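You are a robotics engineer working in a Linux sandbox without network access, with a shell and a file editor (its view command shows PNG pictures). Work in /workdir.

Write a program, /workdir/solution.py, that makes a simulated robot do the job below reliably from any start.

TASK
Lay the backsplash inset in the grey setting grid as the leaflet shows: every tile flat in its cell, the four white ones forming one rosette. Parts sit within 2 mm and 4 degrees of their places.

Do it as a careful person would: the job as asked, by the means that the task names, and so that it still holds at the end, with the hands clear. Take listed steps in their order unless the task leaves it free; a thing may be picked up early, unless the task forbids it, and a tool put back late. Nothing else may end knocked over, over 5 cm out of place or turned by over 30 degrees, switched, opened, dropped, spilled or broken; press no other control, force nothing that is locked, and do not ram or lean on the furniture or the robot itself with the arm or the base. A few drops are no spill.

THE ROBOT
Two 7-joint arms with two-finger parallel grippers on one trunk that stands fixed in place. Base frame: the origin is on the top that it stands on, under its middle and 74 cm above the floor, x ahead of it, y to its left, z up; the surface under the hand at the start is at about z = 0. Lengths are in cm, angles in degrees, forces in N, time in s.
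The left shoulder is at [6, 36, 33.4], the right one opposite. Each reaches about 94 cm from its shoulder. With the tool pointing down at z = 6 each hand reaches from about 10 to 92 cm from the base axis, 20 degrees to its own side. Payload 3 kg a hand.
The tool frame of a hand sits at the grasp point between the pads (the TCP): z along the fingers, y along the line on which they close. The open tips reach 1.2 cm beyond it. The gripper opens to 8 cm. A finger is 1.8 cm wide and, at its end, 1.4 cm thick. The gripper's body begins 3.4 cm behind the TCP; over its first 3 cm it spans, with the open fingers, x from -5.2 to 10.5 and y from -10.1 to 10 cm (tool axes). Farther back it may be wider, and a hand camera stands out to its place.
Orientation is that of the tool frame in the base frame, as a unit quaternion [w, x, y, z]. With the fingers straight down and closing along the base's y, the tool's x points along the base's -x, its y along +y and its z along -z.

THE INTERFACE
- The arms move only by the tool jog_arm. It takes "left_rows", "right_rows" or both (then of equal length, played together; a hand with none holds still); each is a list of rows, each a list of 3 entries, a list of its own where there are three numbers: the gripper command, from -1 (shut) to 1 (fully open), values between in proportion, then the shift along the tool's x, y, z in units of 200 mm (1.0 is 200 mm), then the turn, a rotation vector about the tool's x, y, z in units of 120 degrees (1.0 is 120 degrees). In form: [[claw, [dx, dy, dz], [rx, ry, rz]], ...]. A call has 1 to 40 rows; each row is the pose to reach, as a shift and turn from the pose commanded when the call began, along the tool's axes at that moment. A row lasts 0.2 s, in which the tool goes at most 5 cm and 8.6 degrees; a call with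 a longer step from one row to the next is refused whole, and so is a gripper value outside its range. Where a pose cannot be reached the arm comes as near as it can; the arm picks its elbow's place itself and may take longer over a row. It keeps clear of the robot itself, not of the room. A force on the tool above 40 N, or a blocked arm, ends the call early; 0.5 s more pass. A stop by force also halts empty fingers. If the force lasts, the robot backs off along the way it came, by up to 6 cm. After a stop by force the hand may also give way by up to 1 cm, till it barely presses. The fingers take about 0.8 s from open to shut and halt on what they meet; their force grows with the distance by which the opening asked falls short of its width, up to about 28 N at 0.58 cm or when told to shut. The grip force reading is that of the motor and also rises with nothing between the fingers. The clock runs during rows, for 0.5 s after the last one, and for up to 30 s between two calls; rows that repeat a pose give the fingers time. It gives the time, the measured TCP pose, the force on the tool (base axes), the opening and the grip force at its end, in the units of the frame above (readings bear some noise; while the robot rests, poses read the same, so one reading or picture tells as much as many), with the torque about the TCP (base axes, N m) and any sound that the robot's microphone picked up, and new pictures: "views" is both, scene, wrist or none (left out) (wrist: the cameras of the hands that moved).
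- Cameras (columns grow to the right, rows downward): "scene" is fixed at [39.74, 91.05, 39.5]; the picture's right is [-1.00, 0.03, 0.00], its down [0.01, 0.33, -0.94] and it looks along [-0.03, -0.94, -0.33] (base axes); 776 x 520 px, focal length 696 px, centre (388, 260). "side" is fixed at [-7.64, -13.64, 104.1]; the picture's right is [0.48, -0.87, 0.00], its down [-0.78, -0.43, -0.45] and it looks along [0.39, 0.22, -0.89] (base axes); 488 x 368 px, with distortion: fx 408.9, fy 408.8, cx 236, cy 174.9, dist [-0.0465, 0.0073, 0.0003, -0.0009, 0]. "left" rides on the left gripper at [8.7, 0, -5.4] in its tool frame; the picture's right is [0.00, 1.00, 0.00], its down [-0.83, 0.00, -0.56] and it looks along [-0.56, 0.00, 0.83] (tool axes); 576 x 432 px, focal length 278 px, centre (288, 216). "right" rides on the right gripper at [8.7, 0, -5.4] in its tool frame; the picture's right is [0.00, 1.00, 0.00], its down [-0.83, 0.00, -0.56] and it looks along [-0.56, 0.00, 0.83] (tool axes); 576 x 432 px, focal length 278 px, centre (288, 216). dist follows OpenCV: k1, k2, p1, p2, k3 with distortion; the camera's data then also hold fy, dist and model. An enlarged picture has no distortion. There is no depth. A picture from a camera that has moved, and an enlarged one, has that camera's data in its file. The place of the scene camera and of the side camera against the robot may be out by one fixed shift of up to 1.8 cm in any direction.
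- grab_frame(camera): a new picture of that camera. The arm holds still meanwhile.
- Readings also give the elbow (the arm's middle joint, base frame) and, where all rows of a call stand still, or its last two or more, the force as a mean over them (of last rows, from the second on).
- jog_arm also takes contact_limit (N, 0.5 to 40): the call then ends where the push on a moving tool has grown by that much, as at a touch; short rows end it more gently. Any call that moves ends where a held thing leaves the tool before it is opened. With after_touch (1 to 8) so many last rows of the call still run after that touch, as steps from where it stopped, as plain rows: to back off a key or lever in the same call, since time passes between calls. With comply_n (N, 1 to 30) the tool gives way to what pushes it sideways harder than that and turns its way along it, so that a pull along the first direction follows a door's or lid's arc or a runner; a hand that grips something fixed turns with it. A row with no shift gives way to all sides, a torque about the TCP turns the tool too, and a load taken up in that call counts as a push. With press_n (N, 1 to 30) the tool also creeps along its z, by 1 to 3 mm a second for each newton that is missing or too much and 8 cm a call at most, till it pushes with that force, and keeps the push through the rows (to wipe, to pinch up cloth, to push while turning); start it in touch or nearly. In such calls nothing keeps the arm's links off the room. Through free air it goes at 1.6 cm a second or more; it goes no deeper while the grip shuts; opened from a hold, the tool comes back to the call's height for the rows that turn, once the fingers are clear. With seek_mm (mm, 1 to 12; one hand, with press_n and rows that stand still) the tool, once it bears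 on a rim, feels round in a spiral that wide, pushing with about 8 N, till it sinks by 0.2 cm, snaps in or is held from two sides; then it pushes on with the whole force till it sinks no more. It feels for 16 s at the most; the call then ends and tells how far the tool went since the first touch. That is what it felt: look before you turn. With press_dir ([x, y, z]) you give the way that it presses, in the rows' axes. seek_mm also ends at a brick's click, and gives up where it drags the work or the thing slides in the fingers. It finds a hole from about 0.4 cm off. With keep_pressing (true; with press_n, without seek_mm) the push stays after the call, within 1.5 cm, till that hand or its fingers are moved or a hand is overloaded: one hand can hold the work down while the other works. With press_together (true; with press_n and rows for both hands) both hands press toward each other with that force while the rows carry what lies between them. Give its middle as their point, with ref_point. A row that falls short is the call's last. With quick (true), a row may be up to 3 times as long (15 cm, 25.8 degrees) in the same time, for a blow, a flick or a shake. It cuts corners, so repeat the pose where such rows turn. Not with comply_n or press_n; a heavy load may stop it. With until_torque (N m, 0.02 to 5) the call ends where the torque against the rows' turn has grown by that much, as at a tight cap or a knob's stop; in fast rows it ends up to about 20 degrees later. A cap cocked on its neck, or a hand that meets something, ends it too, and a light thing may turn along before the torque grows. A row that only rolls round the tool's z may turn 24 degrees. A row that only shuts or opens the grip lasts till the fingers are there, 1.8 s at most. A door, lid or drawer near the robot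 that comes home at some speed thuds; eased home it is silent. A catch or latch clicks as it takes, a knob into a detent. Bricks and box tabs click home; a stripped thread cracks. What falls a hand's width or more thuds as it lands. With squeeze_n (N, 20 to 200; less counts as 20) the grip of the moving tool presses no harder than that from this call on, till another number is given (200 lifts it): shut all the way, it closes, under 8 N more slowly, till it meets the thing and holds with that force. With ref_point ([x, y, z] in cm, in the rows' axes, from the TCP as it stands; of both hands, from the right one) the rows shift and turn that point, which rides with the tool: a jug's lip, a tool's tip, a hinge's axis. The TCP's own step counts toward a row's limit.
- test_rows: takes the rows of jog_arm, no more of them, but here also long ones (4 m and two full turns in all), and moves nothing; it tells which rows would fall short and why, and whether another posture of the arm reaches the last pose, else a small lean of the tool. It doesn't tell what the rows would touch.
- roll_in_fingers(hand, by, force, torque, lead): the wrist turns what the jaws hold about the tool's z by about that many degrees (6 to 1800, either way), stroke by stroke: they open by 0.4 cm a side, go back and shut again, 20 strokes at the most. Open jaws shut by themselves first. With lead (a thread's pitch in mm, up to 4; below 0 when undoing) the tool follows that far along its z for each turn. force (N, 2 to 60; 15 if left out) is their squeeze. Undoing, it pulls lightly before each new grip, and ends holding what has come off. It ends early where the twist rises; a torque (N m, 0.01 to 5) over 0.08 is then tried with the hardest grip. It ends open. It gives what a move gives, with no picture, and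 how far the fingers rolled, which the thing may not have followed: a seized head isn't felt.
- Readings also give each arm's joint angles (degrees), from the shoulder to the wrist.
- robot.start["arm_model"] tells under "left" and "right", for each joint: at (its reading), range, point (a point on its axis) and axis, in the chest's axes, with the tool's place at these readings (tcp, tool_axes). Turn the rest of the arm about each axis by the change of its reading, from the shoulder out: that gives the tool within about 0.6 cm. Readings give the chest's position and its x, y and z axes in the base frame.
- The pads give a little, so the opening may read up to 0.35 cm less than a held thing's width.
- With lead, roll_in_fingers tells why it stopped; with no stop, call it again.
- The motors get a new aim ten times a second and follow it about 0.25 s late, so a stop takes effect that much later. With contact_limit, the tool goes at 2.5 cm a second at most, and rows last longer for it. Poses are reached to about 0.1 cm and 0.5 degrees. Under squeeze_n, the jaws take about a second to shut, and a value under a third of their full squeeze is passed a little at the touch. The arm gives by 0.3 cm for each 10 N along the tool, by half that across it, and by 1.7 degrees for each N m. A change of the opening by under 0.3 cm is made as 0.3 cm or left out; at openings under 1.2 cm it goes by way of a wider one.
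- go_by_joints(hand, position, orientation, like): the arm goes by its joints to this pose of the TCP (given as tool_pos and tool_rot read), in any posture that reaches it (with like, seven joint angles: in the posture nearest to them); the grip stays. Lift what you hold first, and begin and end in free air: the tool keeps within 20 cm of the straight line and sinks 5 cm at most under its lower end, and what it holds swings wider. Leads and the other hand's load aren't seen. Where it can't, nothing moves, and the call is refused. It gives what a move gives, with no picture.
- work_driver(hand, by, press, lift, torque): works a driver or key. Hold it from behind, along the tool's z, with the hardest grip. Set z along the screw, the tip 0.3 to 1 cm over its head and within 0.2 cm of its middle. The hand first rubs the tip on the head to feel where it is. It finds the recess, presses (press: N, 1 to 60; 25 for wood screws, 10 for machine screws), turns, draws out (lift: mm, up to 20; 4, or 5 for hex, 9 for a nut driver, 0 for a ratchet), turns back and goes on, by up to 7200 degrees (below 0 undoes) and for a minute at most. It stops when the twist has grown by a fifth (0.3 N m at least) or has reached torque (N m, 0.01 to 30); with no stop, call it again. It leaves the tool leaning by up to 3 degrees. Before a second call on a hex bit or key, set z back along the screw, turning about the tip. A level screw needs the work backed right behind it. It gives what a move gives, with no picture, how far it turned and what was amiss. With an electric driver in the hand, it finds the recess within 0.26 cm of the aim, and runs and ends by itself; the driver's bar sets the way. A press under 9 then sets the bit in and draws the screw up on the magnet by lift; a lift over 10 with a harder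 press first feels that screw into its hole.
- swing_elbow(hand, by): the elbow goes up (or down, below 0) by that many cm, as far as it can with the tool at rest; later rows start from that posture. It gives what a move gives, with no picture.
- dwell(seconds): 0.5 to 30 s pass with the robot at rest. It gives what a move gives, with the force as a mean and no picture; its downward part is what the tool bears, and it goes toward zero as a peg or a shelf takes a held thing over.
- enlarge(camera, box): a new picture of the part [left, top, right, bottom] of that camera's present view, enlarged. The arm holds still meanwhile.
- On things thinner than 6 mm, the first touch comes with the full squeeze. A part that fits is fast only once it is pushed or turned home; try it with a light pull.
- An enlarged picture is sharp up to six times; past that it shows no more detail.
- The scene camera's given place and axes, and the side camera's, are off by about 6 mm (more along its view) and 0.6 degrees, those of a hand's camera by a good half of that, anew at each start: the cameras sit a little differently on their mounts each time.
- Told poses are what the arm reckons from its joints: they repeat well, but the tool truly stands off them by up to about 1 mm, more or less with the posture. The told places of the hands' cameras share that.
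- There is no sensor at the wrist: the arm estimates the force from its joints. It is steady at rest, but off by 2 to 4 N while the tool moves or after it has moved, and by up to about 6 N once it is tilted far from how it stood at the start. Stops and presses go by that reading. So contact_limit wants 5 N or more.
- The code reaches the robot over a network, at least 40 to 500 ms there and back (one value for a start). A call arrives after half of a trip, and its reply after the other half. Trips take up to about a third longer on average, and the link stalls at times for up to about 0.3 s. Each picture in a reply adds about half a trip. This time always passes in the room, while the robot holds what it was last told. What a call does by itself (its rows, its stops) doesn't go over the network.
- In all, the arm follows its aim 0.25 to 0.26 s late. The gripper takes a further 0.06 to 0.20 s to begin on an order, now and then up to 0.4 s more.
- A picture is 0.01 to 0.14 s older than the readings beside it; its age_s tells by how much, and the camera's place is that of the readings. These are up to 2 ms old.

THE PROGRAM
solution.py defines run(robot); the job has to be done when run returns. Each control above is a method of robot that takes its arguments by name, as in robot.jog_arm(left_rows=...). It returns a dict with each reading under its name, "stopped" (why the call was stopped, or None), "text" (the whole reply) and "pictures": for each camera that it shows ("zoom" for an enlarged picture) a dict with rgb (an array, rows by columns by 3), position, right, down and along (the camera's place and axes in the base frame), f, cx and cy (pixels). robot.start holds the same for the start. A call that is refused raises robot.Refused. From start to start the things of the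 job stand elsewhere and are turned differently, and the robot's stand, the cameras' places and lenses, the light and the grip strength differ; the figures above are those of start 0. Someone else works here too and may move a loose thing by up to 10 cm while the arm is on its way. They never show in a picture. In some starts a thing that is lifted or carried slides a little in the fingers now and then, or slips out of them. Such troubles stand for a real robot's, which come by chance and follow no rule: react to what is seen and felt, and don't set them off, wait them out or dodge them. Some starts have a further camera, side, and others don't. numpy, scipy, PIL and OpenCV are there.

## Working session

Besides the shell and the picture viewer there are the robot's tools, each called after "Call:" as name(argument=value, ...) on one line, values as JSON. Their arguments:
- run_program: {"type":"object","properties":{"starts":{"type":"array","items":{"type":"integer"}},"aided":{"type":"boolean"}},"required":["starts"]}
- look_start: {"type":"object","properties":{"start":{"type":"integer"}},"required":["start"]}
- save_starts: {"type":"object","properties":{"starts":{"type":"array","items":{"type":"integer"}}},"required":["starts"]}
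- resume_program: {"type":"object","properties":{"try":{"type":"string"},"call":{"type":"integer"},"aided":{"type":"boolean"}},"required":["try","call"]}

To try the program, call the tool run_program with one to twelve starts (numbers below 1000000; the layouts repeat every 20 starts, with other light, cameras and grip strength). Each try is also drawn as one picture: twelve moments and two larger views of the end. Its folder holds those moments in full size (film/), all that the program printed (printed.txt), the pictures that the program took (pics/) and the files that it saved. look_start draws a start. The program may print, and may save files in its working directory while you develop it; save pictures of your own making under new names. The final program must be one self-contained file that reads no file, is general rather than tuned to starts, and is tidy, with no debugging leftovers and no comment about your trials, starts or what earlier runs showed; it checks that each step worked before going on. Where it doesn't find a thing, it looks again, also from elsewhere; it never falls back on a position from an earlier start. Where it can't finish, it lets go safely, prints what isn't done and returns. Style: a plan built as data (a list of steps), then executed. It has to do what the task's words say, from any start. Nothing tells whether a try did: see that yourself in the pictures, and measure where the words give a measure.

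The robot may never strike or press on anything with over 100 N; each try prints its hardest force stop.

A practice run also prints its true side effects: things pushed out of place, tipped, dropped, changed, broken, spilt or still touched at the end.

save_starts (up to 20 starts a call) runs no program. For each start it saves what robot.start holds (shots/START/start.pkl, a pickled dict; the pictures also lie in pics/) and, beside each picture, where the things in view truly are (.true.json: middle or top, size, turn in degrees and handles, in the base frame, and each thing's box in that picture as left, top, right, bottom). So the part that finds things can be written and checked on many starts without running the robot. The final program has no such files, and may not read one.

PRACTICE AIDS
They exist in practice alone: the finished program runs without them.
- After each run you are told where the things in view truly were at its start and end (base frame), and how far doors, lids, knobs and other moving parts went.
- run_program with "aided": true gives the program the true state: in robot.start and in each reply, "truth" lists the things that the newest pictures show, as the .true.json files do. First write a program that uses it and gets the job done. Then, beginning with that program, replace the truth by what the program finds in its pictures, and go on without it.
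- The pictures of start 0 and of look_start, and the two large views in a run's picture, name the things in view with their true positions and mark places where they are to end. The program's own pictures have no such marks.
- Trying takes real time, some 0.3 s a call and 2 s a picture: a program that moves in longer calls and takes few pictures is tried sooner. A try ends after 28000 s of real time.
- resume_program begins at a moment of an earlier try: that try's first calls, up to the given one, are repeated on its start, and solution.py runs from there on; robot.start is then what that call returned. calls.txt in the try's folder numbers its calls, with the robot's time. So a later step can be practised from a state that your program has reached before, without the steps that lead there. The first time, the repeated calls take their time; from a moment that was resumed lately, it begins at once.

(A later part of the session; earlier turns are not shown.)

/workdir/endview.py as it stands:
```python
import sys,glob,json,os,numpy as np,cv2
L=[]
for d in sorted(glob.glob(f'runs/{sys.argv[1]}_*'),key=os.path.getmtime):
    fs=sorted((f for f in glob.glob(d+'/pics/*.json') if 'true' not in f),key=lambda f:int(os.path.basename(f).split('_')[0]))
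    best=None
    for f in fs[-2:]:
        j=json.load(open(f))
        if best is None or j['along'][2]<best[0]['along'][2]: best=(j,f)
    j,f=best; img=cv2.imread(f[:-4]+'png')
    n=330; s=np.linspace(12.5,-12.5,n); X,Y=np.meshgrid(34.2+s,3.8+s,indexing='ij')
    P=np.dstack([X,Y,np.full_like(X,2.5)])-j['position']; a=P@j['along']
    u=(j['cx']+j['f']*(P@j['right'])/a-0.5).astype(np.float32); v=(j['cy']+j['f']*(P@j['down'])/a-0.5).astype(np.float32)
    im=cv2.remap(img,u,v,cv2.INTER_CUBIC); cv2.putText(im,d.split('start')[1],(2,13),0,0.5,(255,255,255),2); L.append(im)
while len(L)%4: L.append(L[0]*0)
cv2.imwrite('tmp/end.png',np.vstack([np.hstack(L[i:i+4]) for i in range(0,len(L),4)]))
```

Call:
run_program(starts=[220,243,266,289,312,335,358,381,404,427])

```text
start 220: the program ran to its end; ended at 5540 s after 2473 calls; force stops 0; side effects: none; picture: runs/048_start220/film.png
truly, at the start (base frame, cm): rosette tile middle [13.4, 12.2, 0.5], turned 34.0 degrees; blue border tile middle [21.7, -12.2, 0.5], turned -1.0 degrees; yellow border tile middle [12.0, -11.2, 0.5], turned 27.0 degrees; red corner tile middle [17.1, 38.7, 0.5], turned -94.0 degrees; green pencil trim middle [42.8, 31.3, 0.8], turned -91.0 degrees; rosette tile middle [10.8, 23.6, 0.5], turned -86.0 degrees; blue border tile middle [24.4, -23.9, 0.5], turned -23.0 degrees; yellow border tile middle [14.8, -26.0, 0.5], turned 19.0 degrees; red corner tile middle [20.8, 23.6, 0.5], turned -77.0 degrees; green pencil trim middle [52.5, 23.7, 0.8], turned -67.0 degrees; rosette tile middle [29.6, 22.3, 0.5], turned 157.0 degrees; blue border tile middle [33.3, -18.1, 0.5], turned -1.0 degrees; yellow border tile middle [29.0, -12.0, 0.5], turned 13.0 degrees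; red corner tile middle [38.4, 30.1, 0.5], turned -67.0 degrees; green pencil trim middle [40.8, -20.5, 0.8], turned -89.0 degrees; rosette tile middle [22.7, 30.6, 0.5], turned -106.0 degrees
truly, at the end (base frame, cm): rosette tile middle [31.6, 6.4, 2.0], turned -180.0 degrees; blue border tile middle [27.7, 6.4, 2.0], turned -90.0 degrees; yellow border tile middle [27.6, 1.2, 2.0], turned 90.0 degrees; red corner tile middle [10.0, 26.5, 0.5], turned -172.0 degrees; green pencil trim middle [42.7, 31.3, 0.8], turned -92.0 degrees; rosette tile middle [36.8, 1.2, 2.0], turned -1.0 degrees; blue border tile middle [31.6, -2.7, 2.0], turned 0.0 degrees; yellow border tile middle [36.8, -2.8, 2.0], turned 0.0 degrees; red corner tile middle [27.6, 10.3, 2.0], turned -90.0 degrees; green pencil trim middle [52.5, 23.7, 0.8], turned -67.0 degrees; rosette tile middle [36.8, 6.4, 2.0], turned 90.0 degrees; blue border tile middle [40.7, 1.3, 2.0], turned 90.0 degrees; yellow border tile middle [40.7, 6.3, 2.0], turned 90.0 degrees; red corner tile middle [27.6, -2.8, 2.0], turned 0.0 degrees; green pencil trim middle [40.8, -20.5, 0.8], turned -89.0 degrees; rosette tile middle [31.6, 1.2, 2.0], turned -90.0 degrees
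While trying to lay rosette 4: the right arm stopped: stopped in row 5 (right hand): the held thing left the tool; the commanded pose is now the measured one.
While trying to lay red 4: the right arm stopped: stopped in row 2 (right hand): the held thing left the tool; the commanded pose is now the measured one.
Not done: lay red 4, lay trim 1, lay trim 2, lay trim 3, lay trim 4, look the inset over

start 243: the program ran to its end; ended at 801 s after 544 calls; force stops 0; side effects: none; picture: runs/048_start243/film.png
truly, at the start (base frame, cm): rosette tile middle [16.3, 10.6, 0.5], turned 28.0 degrees; blue border tile middle [18.0, -9.0, 0.5], turned -2.0 degrees; yellow border tile middle [19.9, -14.1, 0.5], turned -15.0 degrees; red corner tile middle [21.4, 36.8, 0.5], turned -67.0 degrees; green pencil trim middle [43.5, 27.7, 0.8], turned -83.0 degrees; rosette tile middle [23.7, 24.2, 0.5], turned -85.0 degrees; blue border tile middle [25.3, -23.6, 0.5], turned -14.0 degrees; yellow border tile middle [35.2, -36.0, 0.5], turned 2.0 degrees; red corner tile middle [29.8, 35.1, 0.5], turned -88.0 degrees; green pencil trim middle [49.0, 30.0, 0.8], turned -96.0 degrees; rosette tile middle [32.0, 22.2, 0.5], turned -173.0 degrees; blue border tile middle [32.9, -18.4, 0.5], turned -1.0 degrees; yellow border tile middle [32.1, -12.0, 0.5], turned 18.0 degrees; red corner tile middle [24.4, 29.9, 0.5], turned -69.0 degrees; green pencil trim middle [40.5, -21.7, 0.8], turned -85.0 degrees; rosette tile middle [35.3, 30.1, 0.5], turned -95.0 degrees
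truly, at the end (base frame, cm): rosette tile middle [31.6, 6.4, 2.0], turned -180.0 degrees; blue border tile middle [27.7, 6.4, 2.0], turned -90.0 degrees; yellow border tile middle [31.6, 10.3, 2.0], turned 0.0 degrees; red corner tile middle [40.7, -2.7, 2.0], turned -89.0 degrees; green pencil trim middle [43.0, 4.7, 2.3], turned -90.0 degrees; rosette tile middle [31.6, 1.2, 2.0], turned -90.0 degrees; blue border tile middle [31.6, -2.7, 2.0], turned 0.0 degrees; yellow border tile middle [36.8, -2.8, 2.0], turned -1.0 degrees; red corner tile middle [27.7, -2.7, 2.0], turned -91.0 degrees; green pencil trim middle [25.4, 2.9, 2.3], turned -90.0 degrees; rosette tile middle [36.7, 6.4, 2.0], turned 90.0 degrees; blue border tile middle [40.7, 1.3, 2.0], turned 90.0 degrees; yellow border tile middle [27.6, 1.2, 2.0], turned -90.0 degrees; red corner tile middle [27.7, 10.4, 2.0], turned 180.0 degrees; green pencil trim middle [33.4, 12.6, 2.3], turned 0.0 degrees; rosette tile middle [36.8, 1.2, 2.0], turned 0.0 degrees
The inset is laid.

start 266: the program ran to its end; ended at 832 s after 600 calls; force stops 1, the hardest at 40 N; side effects: none; picture: runs/048_start266/film.png
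truly, at the start (base frame, cm): rosette tile middle [16.9, 19.3, 0.5], turned 6.0 degrees; blue border tile middle [19.7, -11.0, 0.5], turned 32.0 degrees; yellow border tile middle [17.1, -19.5, 0.5], turned 8.0 degrees; red corner tile middle [19.8, 37.2, 0.5], turned -97.0 degrees; green pencil trim middle [43.6, 26.3, 0.8], turned -83.0 degrees; rosette tile middle [17.6, 30.5, 0.5], turned -73.0 degrees; blue border tile middle [10.0, -16.8, 0.5], turned -23.0 degrees; yellow border tile middle [18.0, -29.8, 0.5], turned -21.0 degrees; red corner tile middle [28.1, 36.6, 0.5], turned -88.0 degrees; green pencil trim middle [48.5, 25.2, 0.8], turned -90.0 degrees; rosette tile middle [25.8, 22.0, 0.5], turned -164.0 degrees; blue border tile middle [30.6, -17.3, 0.5], turned -14.0 degrees; yellow border tile middle [27.2, -12.5, 0.5], turned -1.0 degrees; red corner tile middle [36.1, 38.3, 0.5], turned -71.0 degrees; green pencil trim middle [39.5, -19.5, 0.8], turned -98.0 degrees; rosette tile middle [31.0, 30.8, 0.5], turned -105.0 degrees
truly, at the end (base frame, cm): rosette tile middle [31.6, 1.3, 2.0], turned -90.0 degrees; blue border tile middle [31.7, -2.7, 2.0], turned 0.0 degrees; yellow border tile middle [40.7, 6.4, 2.0], turned 90.0 degrees; red corner tile middle [40.7, -2.7, 2.0], turned 179.0 degrees; green pencil trim middle [43.0, 4.7, 2.3], turned -90.0 degrees; rosette tile middle [36.8, 1.2, 2.0], turned 0.0 degrees; blue border tile middle [36.8, 10.4, 2.0], turned 0.0 degrees; yellow border tile middle [36.8, -2.7, 2.0], turned 0.0 degrees; red corner tile middle [27.7, 10.4, 2.0], turned -89.0 degrees; green pencil trim middle [35.1, -4.9, 2.3], turned 0.0 degrees; rosette tile middle [36.8, 6.4, 2.0], turned 90.0 degrees; blue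 border tile middle [40.7, 1.2, 2.0], turned 90.0 degrees; yellow border tile middle [31.7, 10.4, 2.0], turned 0.0 degrees; red corner tile middle [27.7, -2.7, 2.0], turned 90.0 degrees; green pencil trim middle [33.3, 12.6, 2.3], turned 0.0 degrees; rosette tile middle [31.6, 6.3, 2.0], turned -180.0 degrees
The inset is laid.

start 289: the program ran to its end; ended at 826 s after 596 calls; force stops 0; side effects: none; picture: runs/048_start289/film.png
truly, at the start (base frame, cm): rosette tile middle [16.3, 19.9, 0.5], turned -10.0 degrees; blue border tile middle [15.6, -4.9, 0.5], turned 4.0 degrees; yellow border tile middle [17.9, -15.8, 0.5], turned 32.0 degrees; red corner tile middle [16.8, 37.0, 0.5], turned -67.0 degrees; green pencil trim middle [43.9, 30.5, 0.8], turned -92.0 degrees; rosette tile middle [22.7, 30.1, 0.5], turned -67.0 degrees; blue border tile middle [13.2, -23.1, 0.5], turned 0.0 degrees; yellow border tile middle [24.5, -31.9, 0.5], turned 20.0 degrees; red corner tile middle [26.9, 37.5, 0.5], turned -90.0 degrees; green pencil trim middle [47.9, 26.5, 0.8], turned -93.0 degrees; rosette tile middle [27.2, 21.3, 0.5], turned 170.0 degrees; blue border tile middle [28.2, -19.8, 0.5], turned 1.0 degrees; yellow border tile middle [27.3, -11.9, 0.5], turned -4.0 degrees; red corner tile middle [22.4, 36.4, 0.5], turned -64.0 degrees; green pencil trim middle [41.9, -19.1, 0.8], turned -93.0 degrees; rosette tile middle [32.6, 30.8, 0.5], turned -90.0 degrees
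truly, at the end (base frame, cm): rosette tile middle [31.7, 1.2, 2.0], turned -90.0 degrees; blue border tile middle [27.6, 6.4, 2.0], turned 90.0 degrees; yellow border tile middle [40.8, 6.4, 2.0], turned 90.0 degrees; red corner tile middle [40.8, -2.7, 2.0], turned -90.0 degrees; green pencil trim middle [25.4, 2.9, 2.3], turned -90.0 degrees; rosette tile middle [36.8, 1.2, 2.0], turned -1.0 degrees; blue border tile middle [31.6, -2.8, 2.0], turned 0.0 degrees; yellow border tile middle [36.7, -2.8, 2.0], turned 0.0 degrees; red corner tile middle [27.7, 10.4, 2.0], turned 180.0 degrees; green pencil trim middle [33.3, 12.6, 2.3], turned 0.0 degrees; rosette tile middle [36.8, 6.4, 2.0], turned 90.0 degrees; blue border tile middle [36.7, 10.3, 2.0], turned 0.0 degrees; yellow border tile middle [27.6, 1.2, 2.0], turned 90.0 degrees; red corner tile middle [27.6, -2.7, 2.0], turned 179.0 degrees; green pencil trim middle [43.0, 4.6, 2.3], turned -90.0 degrees; rosette tile middle [31.6, 6.4, 2.0], turned -180.0 degrees
While trying to lay yellow 3: the yellow part has slid in the fingers.
The inset is laid.

start 312: the program ran to its end; ended at 874 s after 574 calls; force stops 0; side effects: none; picture: runs/048_start312/film.png
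truly, at the start (base frame, cm): rosette tile middle [16.2, 14.8, 0.5], turned 25.0 degrees; blue border tile middle [14.0, -4.6, 0.5], turned -15.0 degrees; yellow border tile middle [22.9, -15.3, 0.5], turned 13.0 degrees; red corner tile middle [20.8, 37.2, 0.5], turned -116.0 degrees; green pencil trim middle [43.2, 31.0, 0.8], turned -87.0 degrees; rosette tile middle [10.4, 24.3, 0.5], turned -79.0 degrees; blue border tile middle [16.9, -21.6, 0.5], turned -5.0 degrees; yellow border tile middle [23.0, -27.9, 0.5], turned -24.0 degrees; red corner tile middle [21.1, 27.6, 0.5], turned -131.0 degrees; green pencil trim middle [48.8, 29.3, 0.8], turned -89.0 degrees; rosette tile middle [26.4, 21.4, 0.5], turned 169.0 degrees; blue border tile middle [41.1, -11.6, 0.5], turned -4.0 degrees; yellow border tile middle [31.2, -17.3, 0.5], turned -16.0 degrees; red corner tile middle [25.5, 32.9, 0.5], turned -94.0 degrees; green pencil trim middle [40.8, -26.1, 0.8], turned -83.0 degrees; rosette tile middle [37.2, 29.7, 0.5], turned -71.0 degrees
truly, at the end (base frame, cm): rosette tile middle [31.6, 1.2, 2.0], turned -90.0 degrees; blue border tile middle [31.6, -2.7, 2.0], turned -1.0 degrees; yellow border tile middle [27.7, 1.2, 2.0], turned 91.0 degrees; red corner tile middle [40.7, -2.7, 2.0], turned 180.0 degrees; green pencil trim middle [33.4, 12.6, 2.3], turned 0.0 degrees; rosette tile middle [36.8, 1.2, 2.0], turned 0.0 degrees; blue border tile middle [27.6, 6.4, 2.0], turned -90.0 degrees; yellow border tile middle [36.8, -2.8, 2.0], turned 0.0 degrees; red corner tile middle [27.6, 10.4, 2.0], turned -180.0 degrees; green pencil trim middle [25.4, 2.9, 2.3], turned -90.0 degrees; rosette tile middle [36.7, 6.4, 2.0], turned 90.0 degrees; blue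 border tile middle [40.7, 1.2, 2.0], turned 90.0 degrees; yellow border tile middle [31.7, 10.3, 2.0], turned 0.0 degrees; red corner tile middle [27.7, -2.8, 2.0], turned 180.0 degrees; green pencil trim middle [42.9, 4.7, 2.3], turned -90.0 degrees; rosette tile middle [31.6, 6.4, 2.0], turned 180.0 degrees
While trying to lay red 1: the red part does not lie flat in its cell.
The inset is laid.

start 335: the program ran to its end; ended at 1002 s after 569 calls; force stops 0; side effects: none; picture: runs/048_start335/film.png
truly, at the start (base frame, cm): rosette tile middle [20.2, 18.8, 0.5], turned 27.0 degrees; blue border tile middle [22.2, -12.5, 0.5], turned 16.0 degrees; yellow border tile middle [17.3, -18.0, 0.5], turned -19.0 degrees; red corner tile middle [17.9, 37.1, 0.5], turned -73.0 degrees; green pencil trim middle [44.0, 27.9, 0.8], turned -95.0 degrees; rosette tile middle [20.8, 29.0, 0.5], turned -101.0 degrees; blue border tile middle [16.4, -25.3, 0.5], turned 24.0 degrees; yellow border tile middle [23.7, -28.8, 0.5], turned -4.0 degrees; red corner tile middle [29.8, 37.7, 0.5], turned -80.0 degrees; green pencil trim middle [48.0, 28.8, 0.8], turned -90.0 degrees; rosette tile middle [28.9, 21.4, 0.5], turned 162.0 degrees; blue border tile middle [31.7, -18.2, 0.5], turned -3.0 degrees; yellow border tile middle [30.4, -12.1, 0.5], turned -17.0 degrees; red corner tile middle [39.2, 30.3, 0.5], turned -121.0 degrees; green pencil trim middle [41.6, -25.6, 0.8], turned -91.0 degrees; rosette tile middle [32.5, 29.1, 0.5], turned -82.0 degrees
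truly, at the end (base frame, cm): rosette tile middle [31.6, 1.2, 2.0], turned -90.0 degrees; blue border tile middle [27.7, 6.4, 2.0], turned -90.0 degrees; yellow border tile middle [36.7, -2.7, 2.0], turned 0.0 degrees; red corner tile middle [40.7, -2.7, 2.0], turned -90.0 degrees; green pencil trim middle [25.4, 2.9, 2.3], turned -90.0 degrees; rosette tile middle [36.8, 1.2, 2.0], turned 0.0 degrees; blue border tile middle [31.6, -2.8, 2.0], turned 0.0 degrees; yellow border tile middle [27.7, 1.2, 2.0], turned 90.0 degrees; red corner tile middle [27.6, -2.7, 2.0], turned -90.0 degrees; green pencil trim middle [35.1, -5.0, 2.3], turned 0.0 degrees; rosette tile middle [36.8, 6.4, 2.0], turned 90.0 degrees; blue border tile middle [40.7, 1.3, 2.0], turned 90.0 degrees; yellow border tile middle [31.7, 10.3, 2.0], turned 0.0 degrees; red corner tile middle [27.6, 10.3, 2.0], turned -180.0 degrees; green pencil trim middle [42.9, 4.7, 2.3], turned -90.0 degrees; rosette tile middle [31.6, 6.4, 2.0], turned -180.0 degrees
The inset is laid.

start 358: the program ran to its end; ended at 867 s after 598 calls; force stops 0; side effects: none; picture: runs/048_start358/film.png
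truly, at the start (base frame, cm): rosette tile middle [22.4, 20.7, 0.5], turned -21.0 degrees; blue border tile middle [20.6, -12.0, 0.5], turned -16.0 degrees; yellow border tile middle [20.6, -17.7, 0.5], turned -12.0 degrees; red corner tile middle [21.3, 38.4, 0.5], turned -104.0 degrees; green pencil trim middle [43.1, 26.8, 0.8], turned -99.0 degrees; rosette tile middle [16.7, 28.9, 0.5], turned -107.0 degrees; blue border tile middle [17.5, -22.9, 0.5], turned 5.0 degrees; yellow border tile middle [26.5, -34.3, 0.5], turned -9.0 degrees; red corner tile middle [35.1, 31.1, 0.5], turned -83.0 degrees; green pencil trim middle [48.0, 29.2, 0.8], turned -90.0 degrees; rosette tile middle [32.1, 21.5, 0.5], turned -168.0 degrees; blue border tile middle [30.5, -19.2, 0.5], turned -1.0 degrees; yellow border tile middle [28.9, -11.7, 0.5], turned -8.0 degrees; red corner tile middle [36.0, 37.1, 0.5], turned -55.0 degrees; green pencil trim middle [39.6, -19.4, 0.8], turned -84.0 degrees; rosette tile middle [29.7, 29.7, 0.5], turned -88.0 degrees
truly, at the end (base frame, cm): rosette tile middle [31.6, 6.4, 2.0], turned 180.0 degrees; blue border tile middle [27.7, 6.4, 2.0], turned -89.0 degrees; yellow border tile middle [27.7, 1.2, 2.0], turned 90.0 degrees; red corner tile middle [40.7, -2.7, 2.0], turned -180.0 degrees; green pencil trim middle [43.0, 4.7, 2.3], turned -90.0 degrees; rosette tile middle [36.8, 1.2, 2.0], turned 0.0 degrees; blue border tile middle [31.6, -2.7, 2.0], turned 0.0 degrees; yellow border tile middle [36.8, -2.7, 2.0], turned 0.0 degrees; red corner tile middle [27.7, 10.3, 2.0], turned -90.0 degrees; green pencil trim middle [35.1, -5.0, 2.3], turned -180.0 degrees; rosette tile middle [36.7, 6.4, 2.0], turned 90.0 degrees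; blue border tile middle [36.8, 10.3, 2.0], turned 0.0 degrees; yellow border tile middle [31.6, 10.4, 2.0], turned 0.0 degrees; red corner tile middle [27.7, -2.7, 2.0], turned -180.0 degrees; green pencil trim middle [33.4, 12.6, 2.3], turned 0.0 degrees; rosette tile middle [31.6, 1.2, 2.0], turned -90.0 degrees
The inset is laid.

start 381: the program ran to its end; ended at 728 s after 532 calls; force stops 0; side effects: none; picture: runs/048_start381/film.png
truly, at the start (base frame, cm): rosette tile middle [14.5, 10.9, 0.5], turned 26.0 degrees; blue border tile middle [13.7, -3.8, 0.5], turned -30.0 degrees; yellow border tile middle [24.4, -19.3, 0.5], turned -3.0 degrees; red corner tile middle [21.7, 35.7, 0.5], turned -114.0 degrees; green pencil trim middle [43.1, 29.5, 0.8], turned -86.0 degrees; rosette tile middle [21.2, 28.4, 0.5], turned -59.0 degrees; blue border tile middle [16.2, -19.0, 0.5], turned 4.0 degrees; yellow border tile middle [22.3, -27.2, 0.5], turned -13.0 degrees; red corner tile middle [28.0, 38.0, 0.5], turned -90.0 degrees; green pencil trim middle [48.5, 29.9, 0.8], turned -89.0 degrees; rosette tile middle [32.8, 20.5, 0.5], turned 179.0 degrees; blue border tile middle [21.0, -12.6, 0.5], turned -6.0 degrees; yellow border tile middle [30.3, -14.4, 0.5], turned 18.0 degrees; red corner tile middle [32.0, 38.2, 0.5], turned -95.0 degrees; green pencil trim middle [40.6, -19.8, 0.8], turned -78.0 degrees; rosette tile middle [31.6, 29.5, 0.5], turned -93.0 degrees
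truly, at the end (base frame, cm): rosette tile middle [31.6, 6.3, 2.0], turned 180.0 degrees; blue border tile middle [31.7, -2.8, 2.0], turned 0.0 degrees; yellow border tile middle [31.6, 10.3, 2.0], turned 0.0 degrees; red corner tile middle [27.6, -2.7, 2.0], turned -180.0 degrees; green pencil trim middle [25.4, 3.0, 2.3], turned -90.0 degrees; rosette tile middle [31.6, 1.3, 2.0], turned -90.0 degrees; blue border tile middle [27.7, 6.3, 2.0], turned -90.0 degrees; yellow border tile middle [36.8, -2.7, 2.0], turned 0.0 degrees; red corner tile middle [27.7, 10.4, 2.0], turned 180.0 degrees; green pencil trim middle [35.1, -5.0, 2.3], turned -180.0 degrees; rosette tile middle [36.8, 1.2, 2.0], turned -1.0 degrees; blue border tile middle [40.7, 1.3, 2.0], turned -90.0 degrees; yellow border tile middle [40.8, 6.4, 2.0], turned 90.0 degrees; red corner tile middle [40.7, -2.7, 2.0], turned -90.0 degrees; green pencil trim middle [33.3, 12.6, 2.3], turned 0.0 degrees; rosette tile middle [36.8, 6.4, 2.0], turned 90.0 degrees
The inset is laid.

start 404: the program ran to its end; ended at 838 s after 575 calls; force stops 0; side effects: none; picture: runs/048_start404/film.png
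truly, at the start (base frame, cm): rosette tile middle [13.4, 14.6, 0.5], turned -25.0 degrees; blue border tile middle [23.5, -10.8, 0.5], turned -11.0 degrees; yellow border tile middle [14.7, -11.4, 0.5], turned 21.0 degrees; red corner tile middle [17.9, 35.6, 0.5], turned -80.0 degrees; green pencil trim middle [44.4, 31.5, 0.8], turned -89.0 degrees; rosette tile middle [21.0, 26.4, 0.5], turned -82.0 degrees; blue border tile middle [20.7, -22.9, 0.5], turned 13.0 degrees; yellow border tile middle [10.8, -23.8, 0.5], turned 26.0 degrees; red corner tile middle [39.8, 31.4, 0.5], turned -103.0 degrees; green pencil trim middle [54.2, 28.8, 0.8], turned -114.0 degrees; rosette tile middle [31.6, 21.3, 0.5], turned -166.0 degrees; blue border tile middle [22.7, -16.9, 0.5], turned 16.0 degrees; yellow border tile middle [32.6, -11.4, 0.5], turned 3.0 degrees; red corner tile middle [27.6, 37.0, 0.5], turned -92.0 degrees; green pencil trim middle [41.8, -21.0, 0.8], turned -85.0 degrees; rosette tile middle [29.8, 30.7, 0.5], turned -77.0 degrees
truly, at the end (base frame, cm): rosette tile middle [31.7, 1.2, 2.0], turned -90.0 degrees; blue border tile middle [40.8, 1.2, 2.0], turned 90.0 degrees; yellow border tile middle [40.7, 6.4, 2.0], turned 90.0 degrees; red corner tile middle [40.7, -2.7, 2.0], turned -90.0 degrees; green pencil trim middle [33.3, 12.6, 2.3], turned 0.0 degrees; rosette tile middle [36.8, 1.2, 2.0], turned 0.0 degrees; blue border tile middle [27.7, 6.4, 2.0], turned 90.0 degrees; yellow border tile middle [36.8, -2.7, 2.0], turned 0.0 degrees; red corner tile middle [40.7, 10.3, 2.0], turned -180.0 degrees; green pencil trim middle [25.4, 2.9, 2.3], turned -90.0 degrees; rosette tile middle [36.7, 6.4, 2.0], turned 90.0 degrees; blue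 border tile middle [36.7, 10.3, 2.0], turned 0.0 degrees; yellow border tile middle [27.7, 1.2, 2.0], turned -90.0 degrees; red corner tile middle [27.7, -2.7, 2.0], turned -90.0 degrees; green pencil trim middle [43.0, 4.7, 2.3], turned -90.0 degrees; rosette tile middle [31.7, 6.3, 2.0], turned -180.0 degrees
The inset is laid.

start 427: the program ran to its end; ended at 733 s after 539 calls; force stops 0; side effects: none; picture: runs/048_start427/film.png
truly, at the start (base frame, cm): rosette tile middle [19.7, 19.6, 0.5], turned 9.0 degrees; blue border tile middle [17.9, -9.5, 0.5], turned 27.0 degrees; yellow border tile middle [25.6, -13.9, 0.5], turned -8.0 degrees; red corner tile middle [17.6, 36.6, 0.5], turned -63.0 degrees; green pencil trim middle [43.3, 28.6, 0.8], turned -90.0 degrees; rosette tile middle [21.1, 28.9, 0.5], turned -75.0 degrees; blue border tile middle [23.0, -21.2, 0.5], turned 21.0 degrees; yellow border tile middle [37.0, -35.0, 0.5], turned 8.0 degrees; red corner tile middle [22.1, 37.5, 0.5], turned -91.0 degrees; green pencil trim middle [48.0, 28.8, 0.8], turned -90.0 degrees; rosette tile middle [30.4, 22.0, 0.5], turned -166.0 degrees; blue border tile middle [34.5, -17.7, 0.5], turned -21.0 degrees; yellow border tile middle [34.3, -13.0, 0.5], turned 1.0 degrees; red corner tile middle [27.4, 33.8, 0.5], turned -90.0 degrees; green pencil trim middle [41.4, -22.3, 0.8], turned -88.0 degrees; rosette tile middle [37.3, 30.0, 0.5], turned -113.0 degrees
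truly, at the end (base frame, cm): rosette tile middle [36.8, 6.4, 2.0], turned 90.0 degrees; blue border tile middle [31.6, -2.8, 2.0], turned 0.0 degrees; yellow border tile middle [31.6, 10.3, 2.0], turned 0.0 degrees; red corner tile middle [40.7, -2.7, 2.0], turned -91.0 degrees; green pencil trim middle [25.4, 2.9, 2.3], turned -90.0 degrees; rosette tile middle [36.8, 1.2, 2.0], turned 0.0 degrees; blue border tile middle [27.7, 6.4, 2.0], turned -91.0 degrees; yellow border tile middle [36.7, -2.8, 2.0], turned 0.0 degrees; red corner tile middle [27.6, -2.7, 2.0], turned -180.0 degrees; green pencil trim middle [35.1, -4.9, 2.3], turned 0.0 degrees; rosette tile middle [31.6, 6.4, 2.0], turned -180.0 degrees; blue border tile middle [40.7, 1.3, 2.0], turned 90.0 degrees; yellow border tile middle [27.7, 1.2, 2.0], turned 90.0 degrees; red corner tile middle [27.7, 10.4, 2.0], turned -90.0 degrees; green pencil trim middle [33.3, 12.6, 2.3], turned 0.0 degrees; rosette tile middle [31.7, 1.3, 2.0], turned -90.0 degrees
The inset is laid.
```

```bash
cd /workdir && md5sum solution.py
python3 endview.py 048; ls runs/048_start220/pics | wc -l; awk '{print $1,$2,$4}' runs/048_start220/calls.txt | sed -n '440,640p' | awk '{printf "%s:%s%s ", $1, substr($3,1,1), int($2)}'
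```

```text
c4c523f3482705c36e3d4be9331a586a  solution.py
1226
440:j789 441:t790 442:j796 443:j798 444:j807 445:j809 446:t809 447:t810 448:j814 449:j816 450:j818 451:j820 452:j821 453:j823 454:t824 455:j830 456:j831 457:t832 458:j836 459:j838 460:t842 461:j845 462:j846 463:t850 464:j856 465:j857 466:t861 467:j864 468:j866 469:j867 470:j870 471:j871 472:j873 473:j874 474:j877 475:j878 476:t879 477:j883 478:g886 479:j887 480:g893 481:j894 482:t895 483:j896 484:j898 485:j899 486:j902 487:j903 488:j905 489:j906 490:j909 491:j910 492:t912 493:j916 494:j917 495:t917 496:j920 497:j921 498:t926 499:j929 500:j930 501:t934 502:j937 503:j938 504:t943 505:j946 506:j947 507:t948 508:j951 509:j953 510:t957 511:j960 512:j961 513:t965 514:j970 515:j971 516:t976 517:j978 518:j979 519:t980 520:j983 521:g989 522:j990 523:g996 524:j997 525:t998 526:j1001 527:j1002 528:t1006 529:j1009 530:j1010 531:t1014 532:j1017 533:j1018 534:t1022 535:j1025 536:j1026 537:t1031 538:j1037 539:j1038 540:t1039 541:j1042 542:g1048 543:j1049 544:g1054 545:j1056 546:t1056 547:j1059 548:j1060 549:t1064 550:j1067 551:j1068 552:t1072 553:j1075 554:j1076 555:t1080 556:j1083 557:j1084 558:t1088 559:j1090 560:j1092 561:t1092 562:j1094 563:j1096 564:t1099 565:j1102 566:j1103 567:t1107 568:j1110 569:j1111 570:t1116 571:j1120 572:j1121 573:j1124 574:t1124 575:j1127 576:j1128 577:j1131 578:t1131 579:j1134 580:j1135 581:j1138 582:t1138 583:j1142 584:j1144 585:j1145 586:j1148 587:j1149 588:j1151 589:j1152 590:j1155 591:j1156 592:t1156 593:j1160 594:g1165 595:j1167 596:g1172 597:j1173 598:t1174 599:j1175 600:j1177 601:j1178 602:j1181 603:j1182 604:j1184 605:j1185 606:j1188 607:j1189 608:t1191 609:j1194 610:j1195 611:t1196 612:j1199 613:j1200 614:t1204 615:j1207 616:j1208 617:t1212 618:j1215 619:j1216 620:t1220 621:j1222 622:j1223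 623:t1224 624:j1226 625:j1228 626:t1231 627:j1234 628:j1236 629:t1240 630:j1243 631:j1244 632:t1248 633:j1251 634:j1252 635:t1252 636:j1255 637:j1256 638:t1260 639:j1262 640:j1264 
```

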